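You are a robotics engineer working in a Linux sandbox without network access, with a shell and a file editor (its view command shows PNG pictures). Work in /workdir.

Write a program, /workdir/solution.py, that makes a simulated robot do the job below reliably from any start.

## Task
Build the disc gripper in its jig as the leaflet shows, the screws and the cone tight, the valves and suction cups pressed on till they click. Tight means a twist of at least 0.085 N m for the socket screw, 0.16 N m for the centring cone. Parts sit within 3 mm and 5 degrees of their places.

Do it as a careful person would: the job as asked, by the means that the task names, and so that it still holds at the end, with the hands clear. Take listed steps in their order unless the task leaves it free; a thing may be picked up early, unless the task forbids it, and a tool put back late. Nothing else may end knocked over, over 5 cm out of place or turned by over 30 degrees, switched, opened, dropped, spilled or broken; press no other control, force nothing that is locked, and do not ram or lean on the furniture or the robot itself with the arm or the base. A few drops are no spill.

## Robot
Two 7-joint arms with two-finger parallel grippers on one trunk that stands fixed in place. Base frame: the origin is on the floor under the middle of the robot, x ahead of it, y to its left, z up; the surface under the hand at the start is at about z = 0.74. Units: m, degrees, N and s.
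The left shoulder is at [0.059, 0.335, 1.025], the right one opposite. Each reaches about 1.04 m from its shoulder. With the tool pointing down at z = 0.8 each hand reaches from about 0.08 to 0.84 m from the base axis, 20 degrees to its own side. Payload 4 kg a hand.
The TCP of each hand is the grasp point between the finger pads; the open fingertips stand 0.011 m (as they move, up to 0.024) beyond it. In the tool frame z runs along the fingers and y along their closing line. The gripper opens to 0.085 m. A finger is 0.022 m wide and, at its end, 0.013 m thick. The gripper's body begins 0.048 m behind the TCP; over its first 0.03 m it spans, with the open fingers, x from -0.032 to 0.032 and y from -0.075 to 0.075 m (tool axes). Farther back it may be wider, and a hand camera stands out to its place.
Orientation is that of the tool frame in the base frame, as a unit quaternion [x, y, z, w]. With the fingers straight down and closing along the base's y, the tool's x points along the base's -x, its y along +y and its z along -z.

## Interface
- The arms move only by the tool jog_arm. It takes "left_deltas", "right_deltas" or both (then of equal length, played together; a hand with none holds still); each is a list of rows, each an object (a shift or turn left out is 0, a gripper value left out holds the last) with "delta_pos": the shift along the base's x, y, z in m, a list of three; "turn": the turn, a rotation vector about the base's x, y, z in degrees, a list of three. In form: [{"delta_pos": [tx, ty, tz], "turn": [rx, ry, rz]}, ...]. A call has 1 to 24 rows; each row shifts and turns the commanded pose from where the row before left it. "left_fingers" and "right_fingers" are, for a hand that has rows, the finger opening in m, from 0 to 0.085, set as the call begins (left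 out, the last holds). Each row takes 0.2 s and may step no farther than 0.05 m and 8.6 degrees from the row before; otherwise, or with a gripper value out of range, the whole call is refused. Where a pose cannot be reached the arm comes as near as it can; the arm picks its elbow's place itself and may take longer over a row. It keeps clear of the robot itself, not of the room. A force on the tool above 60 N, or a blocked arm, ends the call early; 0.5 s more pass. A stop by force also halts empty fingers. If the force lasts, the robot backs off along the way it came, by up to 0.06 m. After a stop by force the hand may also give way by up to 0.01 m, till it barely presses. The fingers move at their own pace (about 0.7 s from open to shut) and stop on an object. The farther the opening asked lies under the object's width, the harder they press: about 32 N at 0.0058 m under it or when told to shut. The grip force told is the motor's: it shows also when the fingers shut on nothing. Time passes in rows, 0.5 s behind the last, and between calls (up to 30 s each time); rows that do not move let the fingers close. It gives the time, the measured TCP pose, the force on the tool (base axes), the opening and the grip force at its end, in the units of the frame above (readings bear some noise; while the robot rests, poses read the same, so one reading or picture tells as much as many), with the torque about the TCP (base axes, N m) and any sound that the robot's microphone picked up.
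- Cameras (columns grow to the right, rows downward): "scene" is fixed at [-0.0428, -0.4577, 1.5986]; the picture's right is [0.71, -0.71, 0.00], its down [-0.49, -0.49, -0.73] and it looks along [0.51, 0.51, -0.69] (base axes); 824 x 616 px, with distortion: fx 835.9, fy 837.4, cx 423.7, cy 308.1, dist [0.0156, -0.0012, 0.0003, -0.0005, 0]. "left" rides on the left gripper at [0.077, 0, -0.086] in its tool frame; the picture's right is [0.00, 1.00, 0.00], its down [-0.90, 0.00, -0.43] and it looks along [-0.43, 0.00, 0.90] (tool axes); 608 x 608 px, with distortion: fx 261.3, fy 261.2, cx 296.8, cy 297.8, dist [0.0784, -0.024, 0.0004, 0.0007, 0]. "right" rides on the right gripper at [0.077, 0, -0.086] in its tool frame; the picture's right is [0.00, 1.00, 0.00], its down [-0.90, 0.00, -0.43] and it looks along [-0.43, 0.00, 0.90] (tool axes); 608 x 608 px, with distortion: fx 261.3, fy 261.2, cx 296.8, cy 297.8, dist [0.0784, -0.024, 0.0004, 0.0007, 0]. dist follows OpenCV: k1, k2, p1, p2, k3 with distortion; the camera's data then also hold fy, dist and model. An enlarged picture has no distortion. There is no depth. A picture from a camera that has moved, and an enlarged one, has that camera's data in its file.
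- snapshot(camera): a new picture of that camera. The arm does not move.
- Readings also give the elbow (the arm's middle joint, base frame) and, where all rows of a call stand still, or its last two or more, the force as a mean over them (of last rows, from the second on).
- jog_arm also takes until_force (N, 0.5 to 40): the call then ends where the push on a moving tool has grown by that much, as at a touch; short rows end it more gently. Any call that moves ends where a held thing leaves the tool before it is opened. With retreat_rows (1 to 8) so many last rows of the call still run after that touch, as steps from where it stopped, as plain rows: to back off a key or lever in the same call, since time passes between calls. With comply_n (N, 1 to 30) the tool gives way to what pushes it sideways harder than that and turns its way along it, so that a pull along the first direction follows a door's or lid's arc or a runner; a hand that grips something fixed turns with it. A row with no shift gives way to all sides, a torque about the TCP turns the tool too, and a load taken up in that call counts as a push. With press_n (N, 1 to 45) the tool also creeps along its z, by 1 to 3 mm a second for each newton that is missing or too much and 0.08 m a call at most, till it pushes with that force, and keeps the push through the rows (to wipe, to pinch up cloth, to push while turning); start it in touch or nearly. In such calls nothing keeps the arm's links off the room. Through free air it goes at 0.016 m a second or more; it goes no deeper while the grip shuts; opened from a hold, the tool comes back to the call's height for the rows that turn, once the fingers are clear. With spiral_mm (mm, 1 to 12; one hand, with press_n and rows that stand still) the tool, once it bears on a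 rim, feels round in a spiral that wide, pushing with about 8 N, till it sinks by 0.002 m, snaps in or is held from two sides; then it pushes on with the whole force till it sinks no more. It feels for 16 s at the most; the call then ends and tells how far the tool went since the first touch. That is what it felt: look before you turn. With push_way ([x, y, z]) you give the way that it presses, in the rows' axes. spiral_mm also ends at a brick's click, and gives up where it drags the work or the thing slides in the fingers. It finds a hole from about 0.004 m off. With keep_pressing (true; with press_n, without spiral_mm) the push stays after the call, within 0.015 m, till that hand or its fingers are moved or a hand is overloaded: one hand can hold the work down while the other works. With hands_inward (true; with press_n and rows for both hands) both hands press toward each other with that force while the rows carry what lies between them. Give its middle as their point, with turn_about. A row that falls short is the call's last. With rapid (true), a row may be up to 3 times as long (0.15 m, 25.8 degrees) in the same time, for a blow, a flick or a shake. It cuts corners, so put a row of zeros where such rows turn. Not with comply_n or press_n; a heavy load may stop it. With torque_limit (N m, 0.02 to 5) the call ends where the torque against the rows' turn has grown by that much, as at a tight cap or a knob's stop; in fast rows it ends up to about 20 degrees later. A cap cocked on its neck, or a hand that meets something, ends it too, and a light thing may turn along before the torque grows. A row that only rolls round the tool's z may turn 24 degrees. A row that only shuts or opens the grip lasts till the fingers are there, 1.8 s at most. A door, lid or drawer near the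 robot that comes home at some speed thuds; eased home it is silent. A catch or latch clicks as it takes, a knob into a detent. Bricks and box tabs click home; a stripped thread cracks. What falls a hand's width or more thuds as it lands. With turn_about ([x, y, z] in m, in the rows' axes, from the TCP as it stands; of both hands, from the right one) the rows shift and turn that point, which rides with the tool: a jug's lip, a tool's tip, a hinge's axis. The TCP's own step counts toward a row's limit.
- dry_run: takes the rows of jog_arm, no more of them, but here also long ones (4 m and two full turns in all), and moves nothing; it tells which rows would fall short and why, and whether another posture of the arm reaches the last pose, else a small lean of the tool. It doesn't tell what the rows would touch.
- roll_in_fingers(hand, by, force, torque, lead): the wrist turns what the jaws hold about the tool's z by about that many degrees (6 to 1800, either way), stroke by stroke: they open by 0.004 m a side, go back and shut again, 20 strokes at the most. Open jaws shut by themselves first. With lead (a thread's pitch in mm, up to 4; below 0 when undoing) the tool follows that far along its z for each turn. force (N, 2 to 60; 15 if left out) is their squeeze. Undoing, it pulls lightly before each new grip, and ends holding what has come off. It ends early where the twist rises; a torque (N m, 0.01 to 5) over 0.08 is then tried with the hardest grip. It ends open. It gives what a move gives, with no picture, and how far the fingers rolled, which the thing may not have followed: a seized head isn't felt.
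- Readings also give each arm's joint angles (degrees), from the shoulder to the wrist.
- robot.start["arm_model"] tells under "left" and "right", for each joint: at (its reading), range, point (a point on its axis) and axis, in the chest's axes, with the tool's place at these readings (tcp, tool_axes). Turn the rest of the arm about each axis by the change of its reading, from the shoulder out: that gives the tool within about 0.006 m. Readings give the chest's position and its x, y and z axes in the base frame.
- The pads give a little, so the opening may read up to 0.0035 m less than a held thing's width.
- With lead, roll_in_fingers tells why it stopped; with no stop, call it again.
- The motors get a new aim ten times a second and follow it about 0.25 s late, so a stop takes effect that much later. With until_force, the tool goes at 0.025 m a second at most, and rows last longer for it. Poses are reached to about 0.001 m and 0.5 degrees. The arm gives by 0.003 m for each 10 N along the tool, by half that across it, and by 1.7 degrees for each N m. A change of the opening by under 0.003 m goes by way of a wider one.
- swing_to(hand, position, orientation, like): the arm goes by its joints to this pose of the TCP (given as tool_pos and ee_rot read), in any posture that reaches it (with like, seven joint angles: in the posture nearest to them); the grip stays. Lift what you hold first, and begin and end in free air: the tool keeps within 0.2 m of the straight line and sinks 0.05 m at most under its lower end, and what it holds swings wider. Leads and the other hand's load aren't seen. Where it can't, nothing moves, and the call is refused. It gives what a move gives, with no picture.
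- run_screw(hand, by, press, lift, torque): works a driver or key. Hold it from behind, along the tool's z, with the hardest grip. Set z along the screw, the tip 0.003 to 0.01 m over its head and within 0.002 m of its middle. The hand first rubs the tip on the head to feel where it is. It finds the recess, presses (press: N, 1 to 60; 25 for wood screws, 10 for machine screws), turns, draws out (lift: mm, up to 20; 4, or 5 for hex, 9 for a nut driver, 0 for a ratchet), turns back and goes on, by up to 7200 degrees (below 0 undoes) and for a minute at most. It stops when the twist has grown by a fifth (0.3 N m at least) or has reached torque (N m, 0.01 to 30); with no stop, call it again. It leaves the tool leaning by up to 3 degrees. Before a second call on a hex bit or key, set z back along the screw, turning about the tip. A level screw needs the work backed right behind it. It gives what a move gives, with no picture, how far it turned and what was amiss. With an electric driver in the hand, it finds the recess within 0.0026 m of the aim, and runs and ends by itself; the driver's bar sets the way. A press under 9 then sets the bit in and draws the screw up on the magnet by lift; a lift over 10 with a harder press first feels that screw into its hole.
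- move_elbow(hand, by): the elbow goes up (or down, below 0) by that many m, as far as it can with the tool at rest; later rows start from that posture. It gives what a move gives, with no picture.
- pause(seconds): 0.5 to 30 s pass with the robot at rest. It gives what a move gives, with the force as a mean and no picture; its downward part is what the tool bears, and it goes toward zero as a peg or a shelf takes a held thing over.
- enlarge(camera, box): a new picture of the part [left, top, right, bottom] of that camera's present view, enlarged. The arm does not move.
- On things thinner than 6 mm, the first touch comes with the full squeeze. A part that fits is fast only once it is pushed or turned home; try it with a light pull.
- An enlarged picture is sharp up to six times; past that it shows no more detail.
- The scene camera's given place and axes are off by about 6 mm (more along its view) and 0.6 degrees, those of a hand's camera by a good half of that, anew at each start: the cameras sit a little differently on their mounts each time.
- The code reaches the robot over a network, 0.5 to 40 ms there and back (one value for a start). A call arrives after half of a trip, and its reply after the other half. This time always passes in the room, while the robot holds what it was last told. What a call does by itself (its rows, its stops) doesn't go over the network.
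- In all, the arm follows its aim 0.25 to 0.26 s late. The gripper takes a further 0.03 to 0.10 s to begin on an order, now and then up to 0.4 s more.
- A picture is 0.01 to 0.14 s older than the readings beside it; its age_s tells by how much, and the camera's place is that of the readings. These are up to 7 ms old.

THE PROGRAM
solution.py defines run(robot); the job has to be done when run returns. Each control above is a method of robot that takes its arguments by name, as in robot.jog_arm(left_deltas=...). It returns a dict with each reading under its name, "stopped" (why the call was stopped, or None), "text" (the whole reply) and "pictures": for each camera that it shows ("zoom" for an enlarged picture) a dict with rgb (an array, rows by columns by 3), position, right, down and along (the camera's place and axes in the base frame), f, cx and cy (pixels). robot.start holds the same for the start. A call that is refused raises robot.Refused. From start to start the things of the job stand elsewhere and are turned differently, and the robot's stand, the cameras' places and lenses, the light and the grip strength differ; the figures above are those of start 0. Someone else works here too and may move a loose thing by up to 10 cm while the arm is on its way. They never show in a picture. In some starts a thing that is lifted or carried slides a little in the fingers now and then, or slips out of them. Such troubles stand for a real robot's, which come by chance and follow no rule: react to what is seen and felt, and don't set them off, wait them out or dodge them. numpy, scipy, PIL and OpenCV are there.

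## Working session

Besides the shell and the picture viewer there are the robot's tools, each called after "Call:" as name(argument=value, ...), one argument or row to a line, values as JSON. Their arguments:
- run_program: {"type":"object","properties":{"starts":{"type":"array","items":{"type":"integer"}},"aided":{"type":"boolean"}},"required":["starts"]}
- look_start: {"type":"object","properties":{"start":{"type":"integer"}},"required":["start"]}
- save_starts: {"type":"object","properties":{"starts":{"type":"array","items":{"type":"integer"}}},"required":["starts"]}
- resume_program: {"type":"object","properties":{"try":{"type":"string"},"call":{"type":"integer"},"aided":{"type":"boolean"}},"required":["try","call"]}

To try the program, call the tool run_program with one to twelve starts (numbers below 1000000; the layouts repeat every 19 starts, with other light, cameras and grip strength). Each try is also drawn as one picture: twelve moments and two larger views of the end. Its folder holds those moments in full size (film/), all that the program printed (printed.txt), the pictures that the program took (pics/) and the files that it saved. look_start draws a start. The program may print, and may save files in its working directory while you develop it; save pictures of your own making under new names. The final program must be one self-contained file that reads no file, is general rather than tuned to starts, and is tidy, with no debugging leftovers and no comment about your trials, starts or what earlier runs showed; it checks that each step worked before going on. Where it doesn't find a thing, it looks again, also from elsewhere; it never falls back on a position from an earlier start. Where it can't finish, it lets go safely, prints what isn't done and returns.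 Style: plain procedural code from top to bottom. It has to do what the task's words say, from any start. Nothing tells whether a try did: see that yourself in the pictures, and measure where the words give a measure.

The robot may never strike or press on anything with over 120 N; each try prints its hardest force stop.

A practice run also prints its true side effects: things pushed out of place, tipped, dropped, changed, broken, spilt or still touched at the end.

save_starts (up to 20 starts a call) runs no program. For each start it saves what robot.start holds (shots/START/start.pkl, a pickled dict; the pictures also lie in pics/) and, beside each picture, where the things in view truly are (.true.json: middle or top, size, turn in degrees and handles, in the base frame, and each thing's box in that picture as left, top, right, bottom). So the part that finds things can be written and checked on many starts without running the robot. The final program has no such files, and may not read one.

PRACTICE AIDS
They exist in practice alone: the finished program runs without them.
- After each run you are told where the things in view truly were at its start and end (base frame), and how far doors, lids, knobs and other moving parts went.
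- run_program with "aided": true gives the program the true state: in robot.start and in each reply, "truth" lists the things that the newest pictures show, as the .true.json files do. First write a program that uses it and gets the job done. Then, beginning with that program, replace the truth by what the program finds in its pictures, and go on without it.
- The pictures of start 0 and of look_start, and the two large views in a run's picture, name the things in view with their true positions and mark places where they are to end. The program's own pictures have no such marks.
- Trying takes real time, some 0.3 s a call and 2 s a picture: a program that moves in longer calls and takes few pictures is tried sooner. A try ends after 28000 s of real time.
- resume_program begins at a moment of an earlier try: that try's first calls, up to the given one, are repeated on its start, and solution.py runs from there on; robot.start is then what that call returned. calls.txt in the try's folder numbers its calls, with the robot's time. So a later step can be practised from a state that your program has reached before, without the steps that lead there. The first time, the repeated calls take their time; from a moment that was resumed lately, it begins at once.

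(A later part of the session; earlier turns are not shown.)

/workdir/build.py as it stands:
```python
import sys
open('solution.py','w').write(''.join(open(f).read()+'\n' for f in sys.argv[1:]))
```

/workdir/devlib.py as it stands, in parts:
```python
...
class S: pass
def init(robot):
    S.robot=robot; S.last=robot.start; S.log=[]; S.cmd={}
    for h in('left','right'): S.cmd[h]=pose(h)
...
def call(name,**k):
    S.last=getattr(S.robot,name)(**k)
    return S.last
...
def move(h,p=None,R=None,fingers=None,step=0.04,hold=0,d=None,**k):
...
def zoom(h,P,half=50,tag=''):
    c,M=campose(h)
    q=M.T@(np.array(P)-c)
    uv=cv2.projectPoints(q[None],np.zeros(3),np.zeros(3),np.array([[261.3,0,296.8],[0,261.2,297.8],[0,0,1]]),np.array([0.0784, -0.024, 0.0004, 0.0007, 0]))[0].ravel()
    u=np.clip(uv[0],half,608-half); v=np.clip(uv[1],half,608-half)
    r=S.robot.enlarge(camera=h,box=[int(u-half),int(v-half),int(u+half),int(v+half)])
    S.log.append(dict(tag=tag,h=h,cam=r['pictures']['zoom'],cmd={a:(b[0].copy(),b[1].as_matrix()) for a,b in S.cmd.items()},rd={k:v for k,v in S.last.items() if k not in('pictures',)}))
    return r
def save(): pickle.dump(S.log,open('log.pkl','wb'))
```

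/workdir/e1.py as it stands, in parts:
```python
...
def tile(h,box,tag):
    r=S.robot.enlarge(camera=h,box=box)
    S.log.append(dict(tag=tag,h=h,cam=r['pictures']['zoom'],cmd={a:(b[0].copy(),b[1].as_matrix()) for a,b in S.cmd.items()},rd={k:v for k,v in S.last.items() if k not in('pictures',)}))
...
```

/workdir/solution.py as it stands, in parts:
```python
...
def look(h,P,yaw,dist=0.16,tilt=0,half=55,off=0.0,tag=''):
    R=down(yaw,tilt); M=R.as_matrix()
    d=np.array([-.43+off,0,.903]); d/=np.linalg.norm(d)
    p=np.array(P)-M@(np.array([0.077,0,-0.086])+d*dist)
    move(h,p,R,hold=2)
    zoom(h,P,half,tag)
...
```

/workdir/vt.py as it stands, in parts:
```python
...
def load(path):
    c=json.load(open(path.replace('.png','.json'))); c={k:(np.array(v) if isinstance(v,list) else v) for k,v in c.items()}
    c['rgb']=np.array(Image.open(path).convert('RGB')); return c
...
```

View /tmp/a.png

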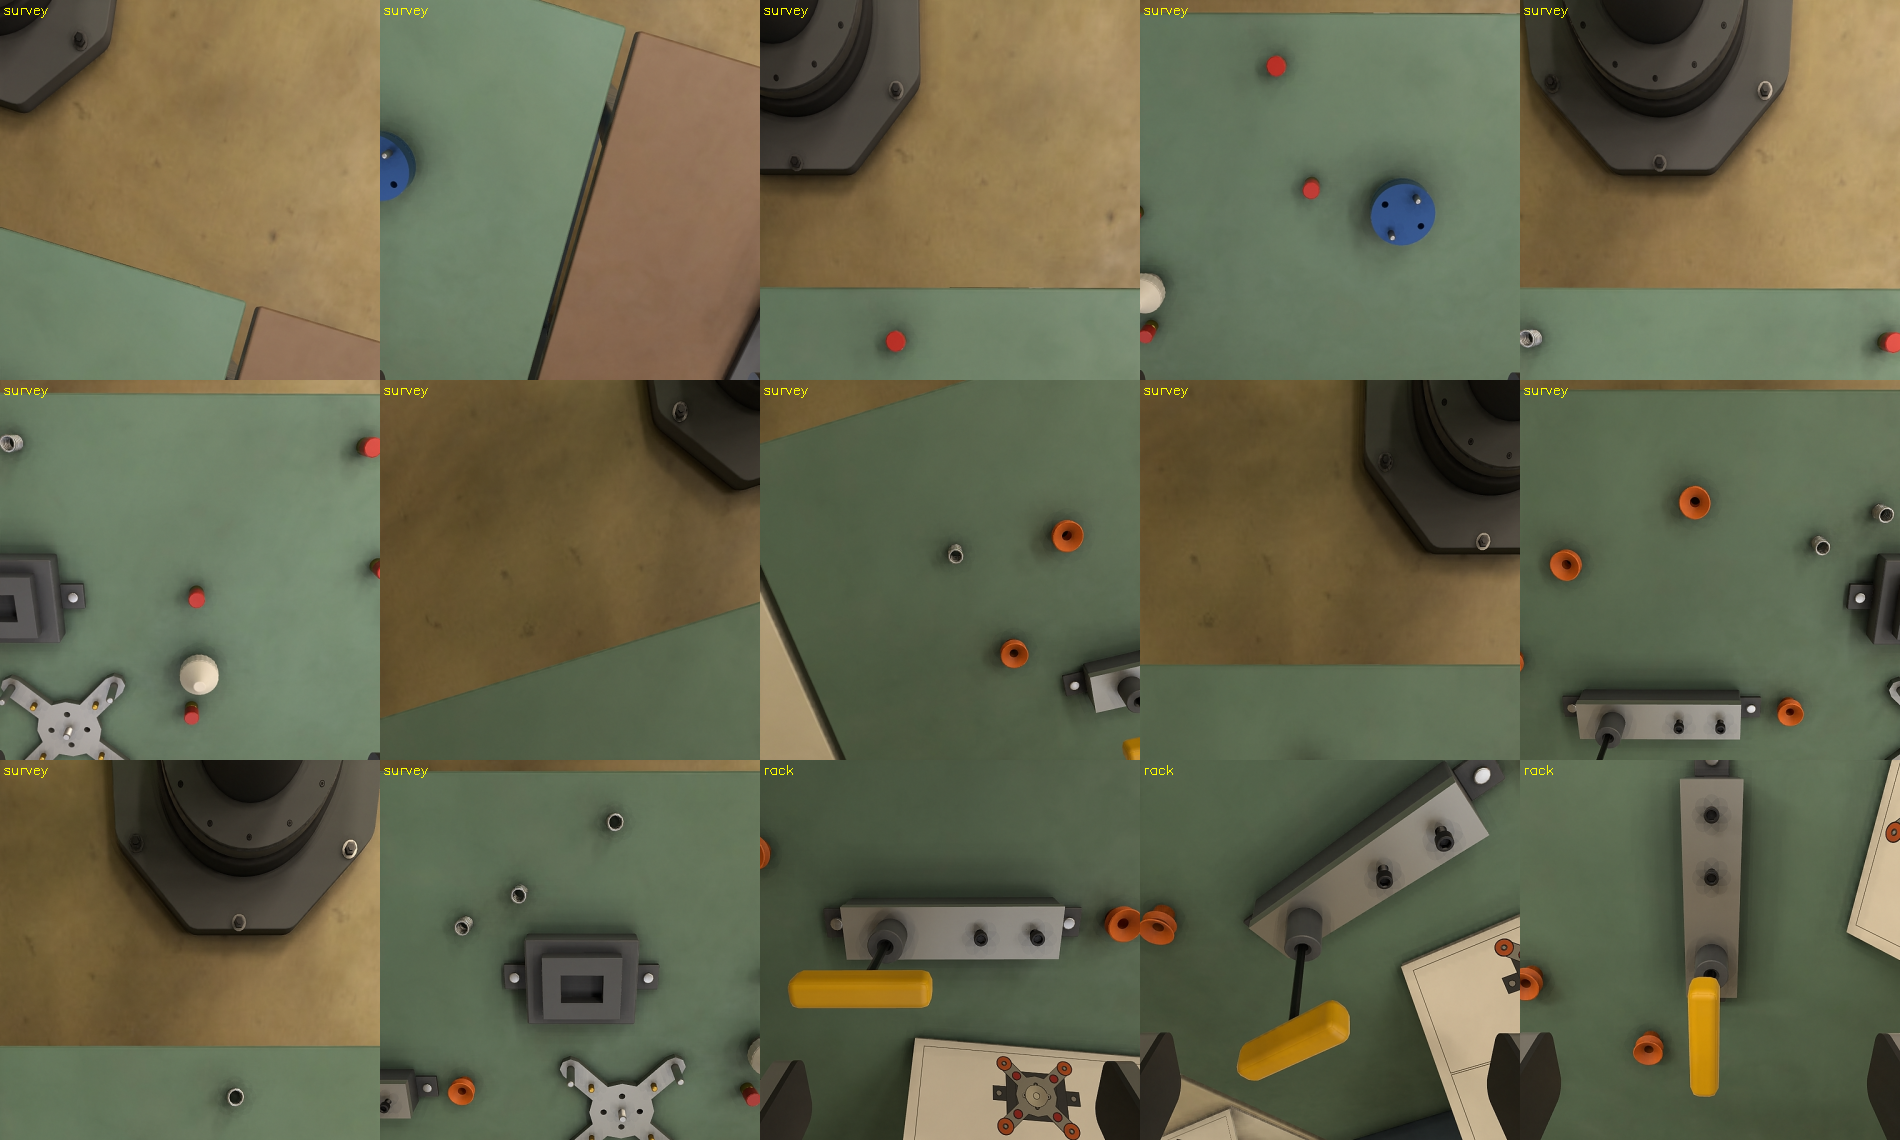

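```bash
cd /workdir; cat > p_head.py <<'E'
"""Builds the disc gripper in its jig with two arms and their hand cameras.

Lengths are in metres and angles in degrees, except in the part drawings, which are in millimetres.
A pose is a 4 x 4 matrix in the base frame.
"""
import cv2
import numpy as np
from scipy import ndimage
from scipy.optimize import least_squares
from scipy.spatial.transform import Rotation

MM = 0.001
UP = np.array([0.0, 0.0, 1.0])


# ---------------------------------------------------------------- poses

def pose_of(position=(0, 0, 0), turn=None):
    pose = np.eye(4)
    pose[:3, 3] = position
    if turn is not None:
        pose[:3, :3] = turn
    return pose


def rotation(vector):
    return Rotation.from_rotvec(np.asarray(vector, float), degrees=True).as_matrix()


def rotation_vector(turn):
    return Rotation.from_matrix(turn).as_rotvec(degrees=True)


def upright(position, yaw=0.0):
    return pose_of(position, rotation([0, 0, yaw]))


def shifted(pose, shift):
    return pose_of(pose[:3, 3] + shift, pose[:3, :3])


def nudged(pose, change):
    """The pose shifted by change[:3] and turned about its own origin by change[3:]."""
    return pose_of(pose[:3, 3] + change[:3], rotation(change[3:]) @ pose[:3, :3])


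def difference(pose, origin):
    return np.r_[pose[:3, 3] - origin[:3, 3], rotation_vector(pose[:3, :3] @ origin[:3, :3].T)]


def transform(pose, points):
    return np.asarray(points, float) @ pose[:3, :3].T + pose[:3, 3]


def inverse(pose):
    return pose_of(-pose[:3, :3].T @ pose[:3, 3], pose[:3, :3].T)


def unit(vectors):
    return vectors / (np.linalg.norm(vectors, axis=-1, keepdims=True) + 1e-12)


def wrap(angle, period=360.0):
    return (angle + period / 2) % period - period / 2


def yaw_of(pose):
    return np.degrees(np.arctan2(-pose[0, 1], pose[1, 1]))


def lean_of(pose):
    return np.degrees(np.arccos(np.clip(pose[2, 2], -1, 1)))

E
cat > p_draw.py <<'E'

# ---------------------------------------------------------------- drawings of the parts (mm)

def stencil(polygon):
    """A raster of the polygon's inside, for quick tests of what a solid hides."""
    polygon = np.asarray(polygon, float)
    cell = max(0.1, np.ptp(polygon, axis=0).max() / 600)
    low = polygon.min(0) - 3 * cell
    width, height = (np.ptp(polygon, axis=0) / cell).astype(int) + 7
    mask = np.zeros((height, width), np.uint8)
    cv2.fillPoly(mask, [np.round((polygon - low) / cell).astype(np.int32)], 1)
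    return cv2.erode(mask, np.ones((5, 5), np.uint8)) > 0, low, cell


def lathe(profile, at=(0, 0), rings=None):
    """A turned solid from (radius, z) points, bottom up; rings lists the points that show as edges."""
    profile = np.array(profile, float)
    section = np.vstack([profile, profile[::-1] * [-1, 1]])
    return {"profile": profile, "at": np.array(at, float), "stencil": stencil(section),
            "rings": profile if rings is None else profile[list(rings)]}


def prism(corners, bottom, top, edges="top bottom sides"):
    return {"corners": np.array(corners, float), "bottom": bottom, "top": top, "edges": edges,
            "stencil": stencil(corners)}


def oblong(size_x, size_y, at=(0, 0)):
    return np.array([(1, 1), (-1, 1), (-1, -1), (1, -1)]) * [size_x / 2, size_y / 2] + at


def hole(radius, z, at=(0, 0)):
    return {"rings": np.array([(radius, z)], float), "at": np.array(at, float)}


def pocket(corners, z):
    return {"corners": np.array(corners, float), "bottom": z, "top": z, "edges": "top"}


def spokes(radius, first=0, count=4):
    angles = np.radians(first + np.arange(count) * 360 / count)
    return radius * np.stack([np.cos(angles), np.sin(angles)], 1)


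def peg(radius, bottom, top, at, chamfer=1.0):
    return lathe([(radius, bottom), (radius, top - chamfer), (radius - chamfer, top)], at, rings=[2])

E
cat > p_fit.py <<'E'

# ---------------------------------------------------------------- fitting a drawing to a picture

def hidden_by(drawing, points, eye):
    """Which points (mm, in the drawing's frame) its solids hide from the eye."""
    steps = np.r_[np.arange(0.6, 8, 0.6), np.arange(8, 70, 1.5)]
    probes = points[:, None] + unit(eye - points)[:, None] * steps[:, None]
    hidden = np.zeros(len(points), bool)
    for shape in drawing:
        if "stencil" not in shape:
            continue
        if "profile" in shape:
            flat = np.stack([np.linalg.norm(probes[..., :2] - shape["at"], axis=-1), probes[..., 2]], -1)
            level = True
        else:
            flat = probes[..., :2]
            level = (probes[..., 2] > shape["bottom"] + 0.15) & (probes[..., 2] < shape["top"] - 0.15)
        mask, low, cell = shape["stencil"]
        index = np.clip(np.round((flat - low) / cell).astype(int), 0, np.array(mask.shape[::-1]) - 1)
        hidden |= (mask[index[..., 1], index[..., 0]] & level).any(1)
    return hidden


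def edges_of(drawing, eye, spacing):
    """Points and directions (mm) along the drawing's creases and along its outlines as seen from the eye."""
    points, ways, lines = [], [], []
    for shape in drawing:
        for radius, z in shape.get("rings", []):
            around = spokes(1.0, 3, max(16, int(2 * np.pi * radius / spacing)))
            points.append(np.c_[shape["at"] + radius * around, np.full(len(around), z)])
            ways.append(np.c_[-around[:, 1], around[:, 0], np.zeros(len(around))])
        if "profile" in shape:
            toward = eye[:2] - shape["at"]
            for (r0, z0), (r1, z1) in zip(shape["profile"][:-1], shape["profile"][1:]):
                if z1 - z0 < 1.5:
                    continue
                grazing = (r0 + (r1 - r0) / (z1 - z0) * (eye[2] - z0)) / (np.linalg.norm(toward) + 1e-9)
                for side in (-1, 1) if abs(grazing) < 1 else ():
                    angle = np.arctan2(toward[1], toward[0]) + side * np.arccos(grazing)
                    out = np.array([np.cos(angle), np.sin(angle)])
                    lines.append((np.r_[shape["at"] + r0 * out, z0], np.r_[shape["at"] + r1 * out, z1]))
        if "corners" in shape:
            for a, b in zip(shape["corners"], np.roll(shape["corners"], 1, 0)):
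                for level in ("top", "bottom"):
                    if level in shape["edges"]:
                        lines.append((np.r_[a, shape[level]], np.r_[b, shape[level]]))
                if "sides" in shape["edges"]:
                    lines.append((np.r_[a, shape["bottom"]], np.r_[a, shape["top"]]))
    for a, b in lines:
        count = max(1, int(np.linalg.norm(b - a) / spacing))
        points.append(a + np.outer((np.arange(count) + 0.5) / count, b - a))
        ways.append(np.tile(unit(b - a), (count, 1)))
    return np.vstack(points), np.vstack(ways)


def project(view, points):
    local = transform(inverse(view["pose"]), points)
    return view["f"] * local[..., :2] / np.maximum(local[..., 2:], 1e-3) + view["centre"]


def ray_to_height(view, pixels, z):
    flat = (np.asarray(pixels, float) - view["centre"]) / view["f"]
    rays = np.concatenate([flat, np.ones_like(flat[..., :1])], -1) @ view["pose"][:3, :3].T
    return view["pose"][:3, 3] + rays * (z - view["pose"][2, 3]) / np.minimum(rays[..., 2:], -1e-3)


def in_picture(view, pixels, border=3):
    return ((pixels > border) & (pixels < np.array(view["rgb"].shape[1::-1]) - 1 - border)).all(-1)


def seen_edges(view, drawing, pose, others, spacing):
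    """The drawing's edge points and directions (m, own frame) that should show in the view."""
    eye = view["pose"][:3, 3]
    local_eye = transform(inverse(pose), eye) / MM
    points, ways = edges_of(drawing, local_eye, spacing)
    placed = transform(pose, points * MM)
    keep = in_picture(view, project(view, placed))
    keep[keep] = ~hidden_by(drawing, points[keep], local_eye)
    for other, other_pose in others:
        back = inverse(other_pose)
        keep[keep] = ~hidden_by(other, transform(back, placed[keep]) / MM, transform(back, eye) / MM)
    return points[keep] * MM, ways[keep]


def pixels_and_normals(view, pose, points, ways):
    pixels = project(view, transform(pose, points))
    along = unit(project(view, transform(pose, points + 0.1 * MM * ways)) - pixels)
    return pixels, np.stack([-along[:, 1], along[:, 0]], 1)


def slopes_of(rgb, blur):
    """Colour gradients across and down the picture, relative to the brightness nearby."""
    smooth = cv2.GaussianBlur(rgb.astype(np.float32), (0, 0), blur)
    level = cv2.GaussianBlur(smooth.mean(2), (0, 0), 8 * blur)[..., None] + 20
    return [cv2.Sobel(smooth, cv2.CV_32F, *order) * (blur / 8) / level for order in ((1, 0), (0, 1))]


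def edge_maps(view, shrink):
    """For twelve directions, how much each place of the shrunk picture looks like an edge across it."""
    small = cv2.resize(view["rgb"], None, fx=1 / shrink, fy=1 / shrink, interpolation=cv2.INTER_AREA)
    across, down = slopes_of(small, 0.9)
    strengths = [np.linalg.norm(across * np.cos(a) + down * np.sin(a), axis=2) for a in np.arange(12) * np.pi / 12]
    strengths = np.array([s / (s + 0.04) for s in strengths])
    return strengths - np.roll(strengths, 6, 0)


def search(view, drawing, poses, reach, others=(), level=True):
    """The best match among the poses, each slid by up to reach (level, or square to the view)."""
    middle = np.mean(transform(poses[0], seen_edges(view, drawing, poses[0], (), 3.0)[0]), 0)
    if not np.isfinite(middle).all():
        return poses[0]
    depth = transform(inverse(view["pose"]), middle)[2]
    per_mm = view["f"] * MM / depth
    shrink = max(1, int(round(per_mm * 0.4)))
    span = int(reach / MM * per_mm / shrink) + 1
    maps = np.pad(edge_maps(view, shrink), ((0, 0), (span, span), (span, span)))
    best = (-np.inf, poses[0], np.zeros(2))
    for pose in poses:
        points, ways = seen_edges(view, drawing, pose, others, 4.0 * shrink / per_mm)
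        pixels, normals = pixels_and_normals(view, pose, points, ways)
        bins = np.round(np.arctan2(normals[:, 1], normals[:, 0]) / np.pi * 12).astype(int) % 12
        votes = np.zeros((2 * span + 1, 2 * span + 1), np.float32)
        for direction, (u, v) in zip(bins, ((pixels + 0.5) / shrink).astype(int)):
            window = maps[direction, v:v + 2 * span + 1, u:u + 2 * span + 1]
            if window.shape == votes.shape:
                votes += window
        votes /= len(points) + 10
        if votes.max() > best[0]:
            v, u = np.unravel_index(votes.argmax(), votes.shape)
            best = (votes.max(), pose, np.array([u - span, v - span], float) * shrink)
    _, pose, slide = best
    if level:
        return shifted(pose, ray_to_height(view, project(view, middle) + slide, middle[2]) - middle)
    return shifted(pose, view["pose"][:3, :2] @ slide * depth / view["f"])


def refine(view, drawing, pose, spread, others=(), prior=None):
    """Draws the pose onto the picture's edges. spread is how far its six values may lie from the prior.

    Gives the pose and the share of the expected edges that were found in place.
    """
    if "slopes" not in view:
        view["slopes"] = slopes_of(view["rgb"], 1.2)
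    prior = pose if prior is None else prior
    spread = np.asarray(spread, float)
    per_mm = view["f"] * MM / np.linalg.norm(pose[:3, 3] - view["pose"][:3, 3])
    share = 0.0
    for stage, width in enumerate((max(4.0, 0.9 * per_mm), max(3.0, 0.55 * per_mm), 3.0, 2.5, 2.5)):
        if stage in (0, 2):
            points, ways = seen_edges(view, drawing, pose, others, max(0.4, 4.0 / per_mm))
        if len(points) < 12:
            return pose, 0.0
        pixels, normals = pixels_and_normals(view, pose, points, ways)
        offsets = np.arange(-int(2 * width), int(2 * width) + 1) * 0.75
        line = (pixels[:, None] + normals[:, None] * offsets[:, None]).astype(np.float32)
        across, down = (cv2.remap(s, line[..., 0], line[..., 1], cv2.INTER_LINEAR) for s in view["slopes"])
        nu, nv = normals[:, 0, None, None], normals[:, 1, None, None]
        strength = np.linalg.norm(across * nu + down * nv, axis=2)
        askew = np.linalg.norm(down * nu - across * nv, axis=2)
        inner = strength[:, 1:-1]
        peaks = (inner >= strength[:, :-2]) & (inner > strength[:, 2:]) & (inner > 1.5 * askew[:, 1:-1])
        worth = peaks * inner / (inner + 0.03)
        pick = np.argmax(worth * np.exp(-0.5 * (offsets[1:-1] / width) ** 2), 1)
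        rows = np.arange(len(points))
        before, at, after = strength[rows, pick], strength[rows, pick + 1], strength[rows, pick + 2]
        found = offsets[pick + 1] + 0.375 * np.clip((after - before) / (2 * at - before - after + 1e-9), -1, 1)
        worth = worth[rows, pick]
        steps = np.diag([1e-5] * 3 + [0.01] * 3)
        moves = np.stack([((project(view, transform(nudged(pose, s), points)) - pixels) * normals).sum(1) / s.sum()
                          for s in steps], 1) * spread
        start, change = difference(pose, prior) / spread, np.zeros(6)
        for _ in range(6):
            weights = 0.3 * worth / (1 + ((found - moves @ change) / (0.3 * width)) ** 2) ** 2
            normal = moves.T @ (moves * weights[:, None]) + np.eye(6)
            change = np.linalg.solve(normal, moves.T @ (weights * found) - start)
        pose = nudged(pose, change * spread)
        share = np.mean((worth > 0.2) & (np.abs(found - moves @ change) < max(1.3, 0.2 * per_mm)))
    return pose, share

E
cat > dv.py <<'E'
import pickle,sys,time,glob
from PIL import Image
for f in ['p_head.py','p_draw.py','p_fit.py']: exec(open(f).read())
np.set_printoptions(precision=2,suppress=True,linewidth=170)
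MOUNT0=pose_of([0.077,0,-0.0865],np.array([[0,1,0],[-.9026,0,-.4305],[-.4305,0,.9026]]).T)
def mkview(e,mount=MOUNT0):
    c=e['cam']; p,R=e['cmd'][e['h']]
    tool=pose_of(p+0.35*(np.array(e['rd'][e['h']+'_tool_pos'])-p),R)
    return dict(rgb=c['rgb'],f=c['f'],centre=np.array([c['cx'],c['cy']]),pose=tool@mount,tool=tool)
def logs(n): return pickle.load(open(f'runs/{n}/log.pkl','rb'))
def overlay(v,items,scale=1,gamma=0.7,others=()):
    im=(255*(v['rgb']/255.)**gamma).astype(np.uint8)
    im=cv2.resize(im,None,fx=scale,fy=scale,interpolation=cv2.INTER_CUBIC)
    for d,p in items:
        pts,_=seen_edges(v,d,p,others,5/(v['f']*MM/np.linalg.norm(p[:3,3]-v['pose'][:3,3])))
        for u in (project(v,transform(p,pts))+0.5)*scale-0.5: cv2.circle(im,(int(u[0]*16),int(u[1]*16)),10,(255,0,255),-1,cv2.LINE_AA,4)
    return im
def show(ims,cols,out='/tmp/a.png',w=None):
    ims=[cv2.resize(i,(w,w),interpolation=cv2.INTER_AREA) if w else i for i in ims]
    while len(ims)%cols: ims.append(ims[0]*0)
    Image.fromarray(np.vstack([np.hstack(ims[i:i+cols]) for i in range(0,len(ims),cols)])).save(out)
def tri(obs):
    A=np.zeros((3,3));b=np.zeros(3)
    for v,uv in obs:
        d=unit(ray_to_height(v,uv,0)-v['pose'][:3,3]); M=np.eye(3)-np.outer(d,d); A+=M; b+=M@v['pose'][:3,3]
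    return np.linalg.solve(A,b)
E
python3 - <<'E'
exec(open('dv.py').read())
L=logs('008_start26')
V=[mkview(e) for e in L if e['tag']=='rack']
k=1.6
def T(*a): return tri([(v,(np.array(p)-[760+380*i,760])*k) for i,(v,p) in enumerate(zip(V,a)) if p])*1000-[738,-270,740]
print('corner',T((1065,906),(1455,782),(1680,779)),T((1059,958),(1488,834),(1743,779)),T((840,906),(1249,927),None),T((846,959),None,(1737,997)))
print('screw',T((1037,938),(1445,841),(1711,816)),T((981,938),(1384,877),(1711,877)))
print('tube',T((885,941),(1302,946),(1711,974)))
print('handle',T((860,992),(1294,1044),(1704,1040)),T((930,992),(1342,1020),(1704,985)))
print('bolt',T((1069,924),(1483,776),None))
print('leaflet',T((915,1039),(1402,968),(1847,932)))
print('leaflet edge', [ray_to_height(V[0],(np.array(p)-[760,760])*k,0.74)*1000-[620,-80,740] for p in [(915,1039),(1139,1056)]])
V=[mkview(e) for e in L if e['tag']=='jig']
show([(255*(v['rgb']/255.)**.7).astype(np.uint8) for v in V[:3]],3)
E
```

```text
corner [-20.32  22.33  33.51] [19.94 22.46 33.92] [ -20.79 -140.18   32.78] [  20.99 -142.53   32.08]
screw [-0.17  1.75 45.73] [  0.04 -38.81  43.37]
tube [  -0.69 -106.13   58.48]
handle [  -2.39 -105.85  135.35] [ -2.86 -70.95 135.82]
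bolt [-0.74 35.98  9.53]
leaflet [110.29 -93.71   9.46]
leaflet edge [array([ 232.76, -284.31,    0.  ]), array([252.5 , -65.81,   0.  ])]
```

View /tmp/a.png

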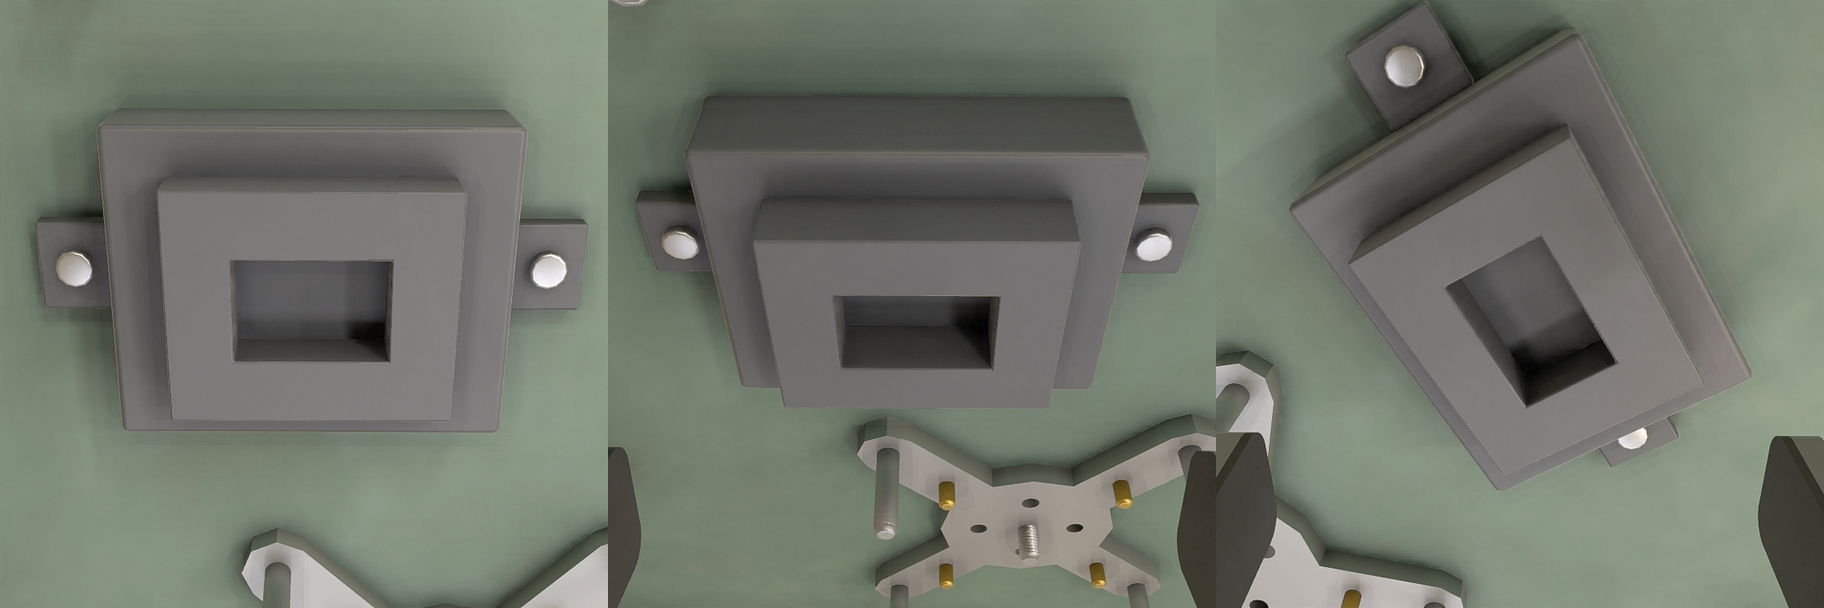

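```bash
cd /workdir; cat > ba.py <<'E'
exec(open('dv.py').read())
def measure(view,pose,points,ways,width=2.5):
    if "slopes" not in view: view["slopes"] = slopes_of(view["rgb"], 1.2)
    pixels, normals = pixels_and_normals(view, pose, points, ways)
    offsets = np.arange(-int(2 * width), int(2 * width) + 1) * 0.75
    line = (pixels[:, None] + normals[:, None] * offsets[:, None]).astype(np.float32)
    across, down = (cv2.remap(s, line[..., 0], line[..., 1], cv2.INTER_LINEAR) for s in view["slopes"])
    nu, nv = normals[:, 0, None, None], normals[:, 1, None, None]
    strength = np.linalg.norm(across * nu + down * nv, axis=2); askew = np.linalg.norm(down * nu - across * nv, axis=2)
    inner = strength[:, 1:-1]
    peaks = (inner >= strength[:, :-2]) & (inner > strength[:, 2:]) & (inner > 1.5 * askew[:, 1:-1])
    worth = peaks * inner / (inner + 0.03)
    pick = np.argmax(worth * np.exp(-0.5 * (offsets[1:-1] / width) ** 2), 1)
    rows = np.arange(len(points))
    before, at, after = strength[rows, pick], strength[rows, pick + 1], strength[rows, pick + 2]
    found = offsets[pick + 1] + 0.375 * np.clip((after - before) / (2 * at - before - after + 1e-9), -1, 1)
    return pixels,normals,found,worth[rows,pick]
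def fitdims(make,dims,views,poses,spread,fixed=(),widths=(8,6,4,3,2.5,2.5),others=None,spacing=1.0):
    """free pose per view (with prior spread), shared dims"""
    names=[k for k in dims if k not in fixed]; dims=dict(dims); pri=[p.copy() for p in poses]; poses=list(poses); spread=np.array(spread,float); d0=dict(dims)
    for width in widths:
        D=make(**dims); Ds=[make(**{**dims,k:dims[k]+1e-4}) for k in names]
        n=len(names); H=np.eye(n)/2**2; g=np.array([(d0[k]-dims[k])/4 for k in names]); keep=[]
        for i,(v,p) in enumerate(zip(views,poses)):
            eye=transform(inverse(p),v['pose'][:3,3])/MM
            P,W=edges_of(D,eye,spacing*1.003); m=in_picture(v,project(v,transform(p,P*MM)))&~hidden_by(D,P,eye)
            for o,op in (others[i] if others else ()):
                b=inverse(op); m&=~hidden_by(o,transform(b@p,P*MM)/MM,transform(b,v['pose'][:3,3])/MM)
            px,nr,fo,wo=measure(v,p,P[m]*MM,W[m],width)
            Jd=np.stack([((project(v,transform(p,edges_of(Dk,eye,spacing*1.003)[0][m]*MM))-px)*nr).sum(1)/1e-4 for Dk in Ds],1)
            Jp=np.stack([((project(v,transform(nudged(p,s),P[m]*MM))-px)*nr).sum(1)/s.sum() for s in np.diag([1e-5]*3+[.01]*3)],1)*spread
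            w=wo/(1+(fo/(0.5*width))**2)**2
            A=np.linalg.inv(Jp.T@(Jp*w[:,None])+np.eye(6)); B=Jd.T@(Jp*w[:,None]); b=Jp.T@(w*fo)-difference(p,pri[i])/spread
            H+=Jd.T@(Jd*w[:,None])-B@A@B.T; g+=Jd.T@(w*fo)-B@A@b; keep.append((A,B,b,np.mean((wo>.2)&(abs(fo)<1.3))))
        dd=np.linalg.solve(H,g)
        for k,x in zip(names,dd): dims[k]+=x
        poses=[nudged(p,(A@(b-B.T@dd))*spread) for p,(A,B,b,_) in zip(poses,keep)]
    print({k:round(float(x),2) for k,x in dims.items()},'share',np.mean([k[3] for k in keep]))
    return dims,poses
E
python3 - <<'E'
exec(open('ba.py').read())
L=logs('008_start26')
V=[mkview(e) for e in L if e['tag']=='jig']
def T(*a): return tri([(v,(np.array(p)-[608*i,0])) for i,(v,p) in enumerate(zip(V,a)) if p])*1000-[620,-80,740]
print('pocket',T((231,261),(834,296),(1446,286)),T((394,261),(1000,297),(1542,237)),T((391,362),(994,369),(1617,363)),T((234,362),(841,368),(1527,408)))
print('top',T((157,192),(754,240),(1349,263)),T((467,193),(1080,242),(1571,141)),T((449,420),(1049,408),(1703,385)))
print('base',T((98,126),(684,152),(1290,208)),T((526,128),(1150,155),(1584,38)),T((499,431),(1092,388),(1751,378)))
print('bolt',T((74,269),(681,243),(1404,66)),T((548,271),(1154,245),(1632,436)))
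print('ear',T((37,223),(636,199),(1345,57)),T((45,306),(651,272),(1392,130)))
def JIG(px=26.6,py=38.6,tx=58,ty=70,h=37,bx=80,by=100,bh=22,ex=22,ey=136,eh=5,br=4.5,bl=59,bz=8):
    return [pocket(oblong(px,py),h),prism(oblong(tx,ty),bh,h,'top sides'),prism(oblong(bx,by),0,bh),prism(oblong(ex,ey),0,eh,'top'),hole(br,bz,(0,bl)),hole(br,bz,(0,-bl))]
import inspect
dims={k:p.default for k,p in inspect.signature(JIG).parameters.items()}
VV=[];PP=[]
t=time.time()
for s in [0,2,5,9,10,16,23,26]:
    L=logs(f'008_start{s}'); sc=max([t['centre'] for t in L[0]['all'] if t['name']=='socket screw'],key=lambda c:c[1])
    J=upright([sc[0]-0.118,sc[1]+0.19,0.74])
    for e in L:
        if e['tag']=='jig':
            v=mkview(e); p=search(v,JIG(),[J],0.008); p,sh=refine(v,JIG(),p,[.003]*3+[.4]*3); VV.append(v);PP.append(p)
print(time.time()-t)
d,P=fitdims(JIG,dims,VV[::2],PP[::2],[.003]*3+[.4]*3,spacing=2)
show([overlay(VV[::2][i],[(JIG(**d),P[i])]) for i in (0,13,44)],3)
E
```

```text
pocket [  0.73 -17.68  31.14] [-6.42 11.39 23.65] [-7.61 15.49 59.79] [ -5.68 -10.24  71.72]
top [ -6.86 -35.29  35.52] [-28.29  14.23  34.88] [-16.03  21.68  80.99]
base [-22.07 -47.93  44.01] [-52.06   8.74  66.14] [-21.86  27.11  84.44]
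bolt [ -1.79 -60.55  10.98] [-1.49 62.64 11.44]
ear [  1.09 -73.75  -7.29] [ -0.73 -59.34  30.56]
26.33078145980835
{'px': 25.78, 'py': 38.07, 'tx': 57.72, 'ty': 69.82, 'h': 37.37, 'bx': 79.89, 'by': 100.1, 'bh': 22.25, 'ex': 23.52, 'ey': 137.02, 'eh': 3.61, 'br': 4.72, 'bl': 59.21, 'bz': 7.68} share 0.64601528975596
```

View /tmp/a.png

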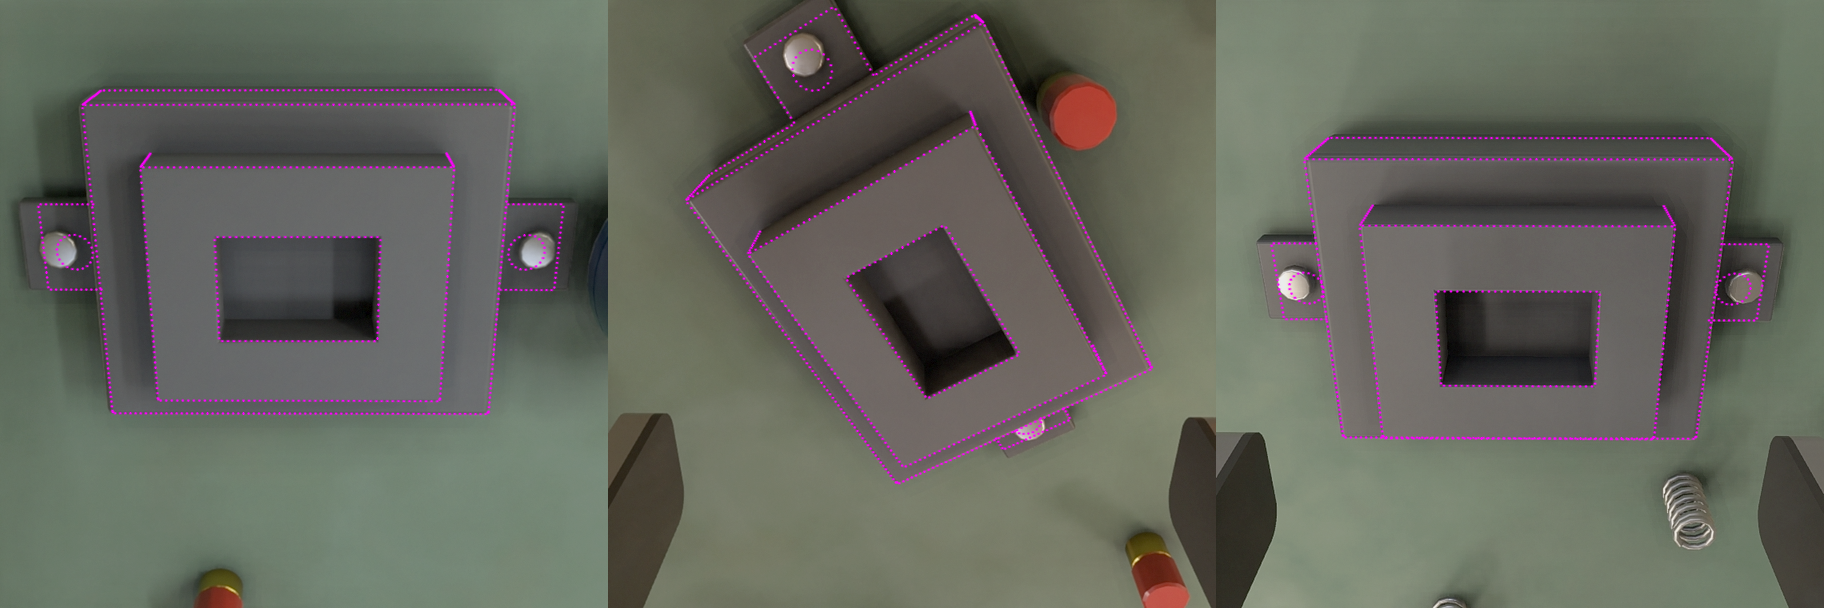

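```bash
cd /workdir; python3 - <<'E'
exec(open('ba.py').read())
def JIG(px=26,py=38,tx=58,ty=70,h=37.4,bx=80,by=100,bh=22.2,ex=24,ey=148,eh=6,br=4.7,bl=63,bz=9):
    return [pocket(oblong(px,py),h),prism(oblong(tx,ty),bh,h,'top sides'),prism(oblong(bx,by),0,bh),prism(oblong(ex,ey),0,eh,'top'),hole(br,bz,(0,bl)),hole(br,bz,(0,-bl))]
import inspect
dims={k:p.default for k,p in inspect.signature(JIG).parameters.items()}
VV=[];PP=[];D=JIG()
for s in [0,2,5,9,10,16,23,26]:
    L=logs(f'008_start{s}'); sc=max([t['centre'] for t in L[0]['all'] if t['name']=='socket screw'],key=lambda c:c[1])
    J=upright([sc[0]-0.118,sc[1]+0.19,0.74])
    for e in L:
        if e['tag']=='jig':
            v=mkview(e); p=search(v,D,[J],0.008); p,sh=refine(v,D,p,[.003]*3+[.4]*3); v.pop('slopes'); v['J']=J; v['e']=e; VV.append(v);PP.append(p)
d,P=fitdims(JIG,dims,VV[::3],PP[::3],[.003]*3+[.4]*3,spacing=2,fixed=['by'])
D=JIG(**d)
G=[]
for v,p in zip(VV,PP):
    p,sh=refine(v,D,p,[.003]*3+[.4]*3); v.pop('slopes'); G.append((v['tool'],inverse(v['pose'])@p,sh,v['J'],pose_of(*v['e']['cmd'][v['e']['h']]),np.array(v['e']['rd'][v['e']['h']+'_tool_pos']),v['e']['cam']['position']))
pickle.dump(G,open('/tmp/G.pkl','wb'))
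for k in range(0,len(G),6):
    g=G[k:k+6]
    def res(x,sc=True):
        m=nudged(MOUNT0,x[:6]); J=upright(g[0][3][:3,3]+x[6:9],x[9]); r=[]
        for t,c,*_ in g:
            c=c.copy(); c[:3,3]*=1+x[10]
            r.append(difference(t@m@c,J)/np.r_[[.0004]*3,[.2]*3])
        return np.r_[np.ravel(r),x[:3]/.003,x[3:6]/.4,x[10]/.01]
    o=least_squares(res,np.zeros(11),x_scale=[.001]*3+[.1]*3+[.001]*3+[.1,.001])
    r=res(o.x)[:36].reshape(6,6)
    print(k//12,'mount',o.x[:3]*1000,o.x[3:6],'jig',o.x[6:9]*1000,round(o.x[9],2),'scale',round(o.x[10],4),'rms',np.sqrt((r**2).mean(0))*np.r_[[.4]*3,[.2]*3],np.array([a[2] for a in g]).min().round(2))
E
```

```text
{'px': 25.72, 'py': 38.08, 'tx': 57.73, 'ty': 69.95, 'h': 37.72, 'bx': 79.97, 'by': 100.0, 'bh': 22.85, 'ex': 23.86, 'ey': 149.09, 'eh': 3.57, 'br': 4.66, 'bl': 63.43, 'bz': 6.31} share 0.7300055815981052
0 mount [-2.31  2.69  3.34] [ 0.12 -0.09  0.26] jig [-1.9   0.77 -1.6 ] -0.29 scale -0.0061 rms [0.39 0.56 1.23 0.38 0.33 0.13] 0.63
0 mount [-0.63  1.28  3.49] [0.25 0.02 0.05] jig [-2.47 -0.47  0.05] 0.16 scale -0.0047 rms [0.49 0.33 0.49 0.32 0.36 0.1 ] 0.49
1 mount [-0.65  0.27  4.09] [-0.06 -0.36  0.22] jig [-2.6   1.    0.54] -0.29 scale -0.0198 rms [0.5  0.61 0.95 0.42 0.39 0.11] 0.61
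1 mount [1.65 4.9  7.38] [ 0.03 -0.09  0.98] jig [-0.33 -1.03 -2.23] -1.08 scale -0.0261 rms [2.6  3.79 1.44 0.29 0.44 0.1 ] 0.14
2 mount [-1.37 -1.76  0.34] [ 0.19 -0.42 -0.08] jig [-1.41  1.53  4.13] -0.03 scale -0.0195 rms [0.33 0.43 0.95 0.57 0.31 0.13] 0.6
2 mount [ 0.47 -2.74  4.3 ] [ 0.21  0.12 -0.44] jig [-2.15  0.68  1.08] 0.69 scale -0.027 rms [0.84 0.67 0.83 0.34 0.41 0.19] 0.61
3 mount [-1.59 -2.6   0.69] [ 0.4  -0.43  0.06] jig [-2.17  0.66  4.12] 0.3 scale -0.0148 rms [0.65 0.33 0.3  0.38 0.45 0.14] 0.63
3 mount [-1.03 -5.12  0.3 ] [-0.12  0.12  0.04] jig [-1.9  -0.59  2.3 ] 0.07 scale -0.0209 rms [0.77 1.11 1.88 0.44 0.48 0.18] 0.48
4 mount [ 1.04 -0.13 -4.84] [ 0.47  0.42 -0.11] jig [-2.66  0.7   7.18] -0.16 scale -0.005 rms [0.52 0.46 0.57 0.25 0.46 0.09] 0.6
4 mount [-1.13 -3.63 -7.06] [-0.15  0.25 -0.67] jig [-2.05  0.71  3.2 ] 0.67 scale 0.0108 rms [1.2  1.05 1.57 0.46 0.48 0.1 ] 0.32
5 mount [-5.25  1.24 12.81] [-0.37  0.08 -1.23] jig [-3.15  0.58 -5.51] 1.31 scale -0.0304 rms [3.58 2.65 0.89 0.26 0.37 0.1 ] 0.08
5 mount [-3.89 -2.72 -1.99] [-0.22  0.08 -0.45] jig [-3.32 -0.23  3.5 ] 0.38 scale -0.0171 rms [1.07 0.86 1.12 0.35 0.44 0.09] 0.47
6 mount [ 0.   4.  -0.5] [ 0.31 -0.17 -0.21] jig [-2.25 -0.39  6.04] 0.28 scale -0.0142 rms [0.74 0.93 0.87 0.26 0.5  0.14] 0.48
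6 mount [-1.13 -1.85  1.52] [-0.12  0.21 -0.43] jig [-1.87 -0.73  0.67] 0.25 scale -0.0214 rms [0.63 0.34 0.57 0.46 0.37 0.15] 0.48
7 mount [ 2.74  1.98 -1.55] [ 0.37 -0.12  0.44] jig [-2.62  0.73  3.47] -0.6 scale -0.0121 rms [0.37 0.35 0.64 0.42 0.2  0.15] 0.75
7 mount [ 2.43 -2.16 -6.79] [ 0.02  0.3  -0.33] jig [-2.4  -0.16  6.31] 0.44 scale 0.0113 rms [1.39 1.14 1.78 0.36 0.41 0.15] 0.43
```

```bash
cd /workdir; python3 - <<'E'
exec(open('ba.py').read())
A=[]
for s in [0,2,5,9,10,16,23,26]:
    for e in logs(f'008_start{s}'):
        h=e['h'];c=pose_of(*e['cmd'][h]); r=pose_of(e['rd'][h+'_tool_pos'],Rotation.from_quat(e['rd'][h+'_ee_rot']).as_matrix())
        cam=pose_of(e['cam']['position'],np.array([e['cam'][k] for k in('right','down','along')]).T)
        d=np.r_[difference(r,c),difference(cam@inverse(MOUNT0),c)]*([1000]*3+[1]*3+[1000]*3+[1]*3)
        A.append(d)
        if s==16 and e['tag']=='jig': print(h,d,e['rd'][h+'_joint angles'])
    a=np.array(A[-30:]); print(s,np.median(a,0))
A=np.array(A); A=A[abs(A).max(1)<5]; print(A.std(0)); print(np.corrcoef(A.T)[:6,6:].diagonal())
L=logs('008_start10'); V=[mkview(e) for e in L if e['tag']=='jig']
show([cv2.resize((255*(v['rgb'][a:a+300,b:b+300]/255.)**.6).astype(np.uint8),(600,600),interpolation=cv2.INTER_CUBIC) for v,a,b in [(V[1],60,0),(V[2],0,50),(V[2],250,300)]],3)
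E
```

```text
0 [ 0.97 -0.23 -0.4  -0.02  0.01 -0.    1.62  0.39 -0.1  -0.03 -0.01 -0.04]
2 [-0.2  -1.15  0.06 -0.17  0.    0.    0.16 -0.26  0.22 -0.15  0.    0.06]
5 [ 0.2  -0.65  0.85  0.02  0.   -0.22 -0.73 -1.03  0.35 -0.01  0.01 -0.13]
9 [ 0.35 -0.55 -0.72  0.11 -0.04  0.    0.63 -0.1  -1.13  0.1  -0.02 -0.02]
10 [ 0.51 -0.91  0.16  0.01 -0.04 -0.03  1.56 -0.96  0.63 -0.06 -0.04 -0.02]
left [-15.22  15.    43.38   0.11   0.11  -0.11 -13.41  16.05  44.31   0.16   0.06  -0.22] [52.8, 75.1, 112.8, 54.1, -90.5, 117.0, -175.6]
left [-15.44  14.7   42.52   0.06  -0.04  -0.34 -14.49  14.68  42.47  -0.07  -0.11  -0.25] [73.4, 84.0, 113.9, 91.6, -89.9, 94.7, -160.6]
left [-43.76  11.71  50.51   8.41 -14.56 -48.07 -43.93  10.82  50.44   8.53 -14.56 -48.16] [70.8, 82.6, 112.1, 85.5, -87.1, 96.3, -175.0]
left [ -33.9     1.32   24.42   32.61  -16.58 -104.74  -33.67    2.07   24.71   32.41  -16.6  -104.7 ] [70.8, 82.6, 112.1, 85.4, -87.0, 96.3, -175.5]
left [ -37.89   15.1    50.51   24.35    0.17 -166.4   -37.66   15.76   50.9    24.15    0.01 -166.37] [70.8, 82.6, 112.1, 85.4, -87.0, 96.3, -175.5]
left [-35.91  25.2   25.64 -17.98 -10.55 130.83 -35.67  25.96  25.93 -17.92 -10.35 130.91] [70.8, 82.6, 112.1, 85.4, -87.0, 96.3, -175.5]
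right [ 0.38  0.5  -2.42  0.    0.    0.    2.7   0.27 -1.8   0.07 -0.01  0.05] [22.6, 58.4, -31.2, 42.3, 26.3, 84.1, 136.9]
right [ 2.06  1.4   1.52 -0.11 -0.04 -0.02  2.8   0.47  1.36 -0.12  0.    0.16] [24.6, 47.7, -27.4, 80.6, 46.4, 48.6, 109.2]
right [ 1.24  0.69  0.81  0.16  0.04 -0.    3.35 -1.77  1.38  0.12 -0.01 -0.09] [23.5, 61.2, -23.7, 47.0, 21.3, 75.0, 78.8]
right [ 2.2   0.38  1.62 -0.14 -0.09  0.14  2.86 -0.57  0.78 -0.09 -0.07 -0.08] [18.4, 47.7, -17.7, 71.8, 7.3, 48.9, 26.7]
right [ 3.51  0.4   1.61  0.23 -0.23 -0.34  3.92  0.63 -0.04  0.18 -0.34 -0.18] [32.8, 58.3, 2.1, 49.4, -1.8, 72.0, -31.4]
right [ 4.19  2.5   0.74  0.24 -0.27 -0.16  4.27  0.83  0.36  0.15 -0.23 -0.19] [37.6, 58.1, 14.0, 45.8, -12.2, 76.9, -87.5]
16 [ 0.44  1.97  1.4   0.13 -0.1   0.   -0.03  1.68  0.47  0.16 -0.09 -0.06]
23 [-0.8   0.8   0.5   0.09 -0.05 -0.09 -0.42  0.31  0.45  0.01 -0.01 -0.06]
26 [ 0.61  1.06 -0.58 -0.01  0.   -0.1   0.75  1.15 -0.94  0.01  0.01 -0.07]
[1.48 1.51 1.51 0.15 0.17 0.23 1.62 1.59 1.45 0.14 0.15 0.22]
[0.75 0.82 0.82 0.83 0.86 0.94]
```

View /tmp/a.png

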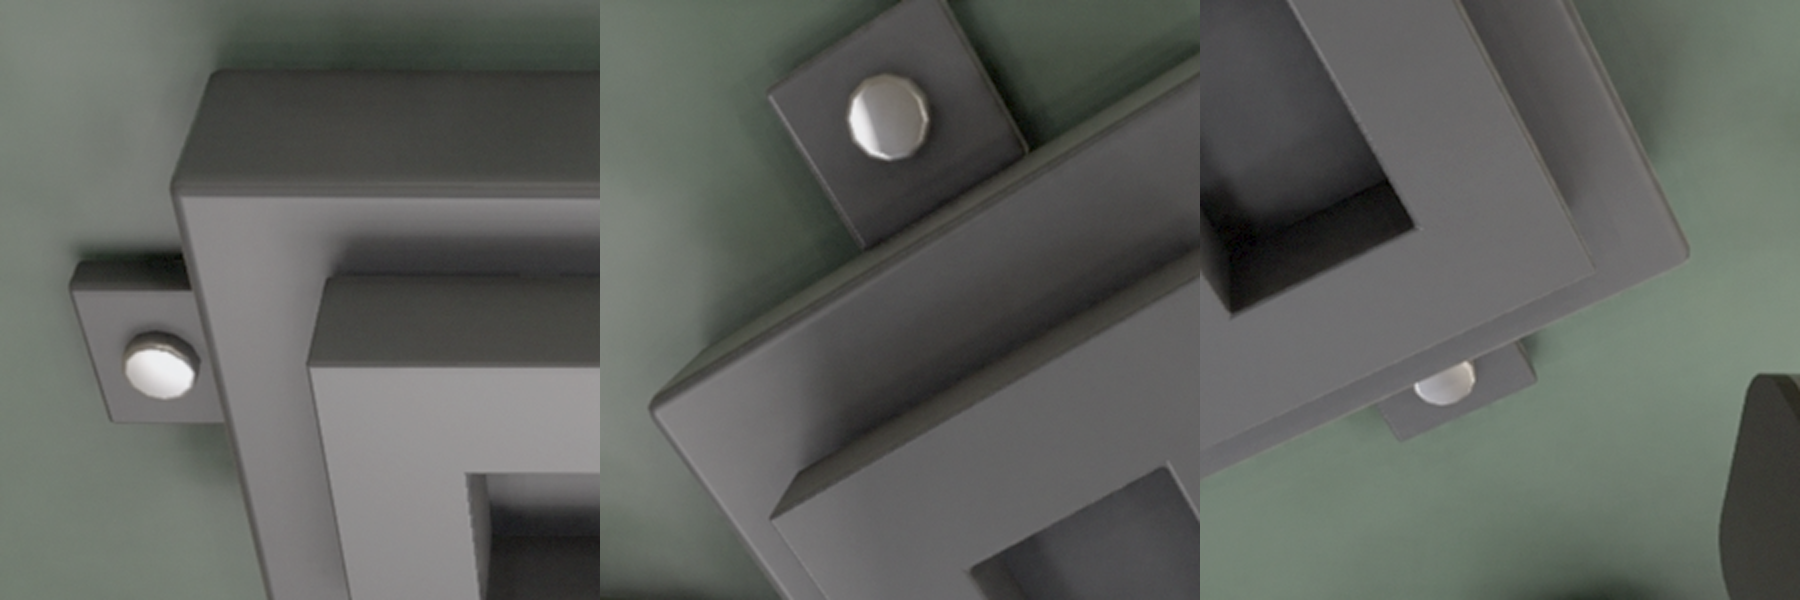

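```bash
cd /workdir; python3 - <<'E'
s=open('e1.py').read()
open('e0.py','w').write(s[:s.index('def run')])
E
cat > e1.py <<'E'
def run(robot):
    init(robot)
    T=robot.start['truth']
    pl=[t for t in T if t['name']=='cross plate'][0]
    P=np.array(pl['centre']); P[2]=0.75
    move('right',[0.4,-0.5,1.11],down(-25))
    rng=np.random.default_rng(1); yaw=20
    for i in range(24):
        yaw=np.clip(yaw+rng.uniform(-100,100),20,250)
        dist=rng.uniform(0.18,0.26)
        look('left',P,yaw,dist,rng.choice([0,0,-15,15]),half=int(0.085/dist*261),off=rng.uniform(0,0.2),tag='plate'); S.log[-1]['truth']=pl
        if i%4==0:
            call('pause',seconds=2); zoom('left',P,55,'plate'); S.log[-1]['truth']=pl
    save()
E
python3 build.py devlib.py e0.py e1.py
```

```text
(no output)
```

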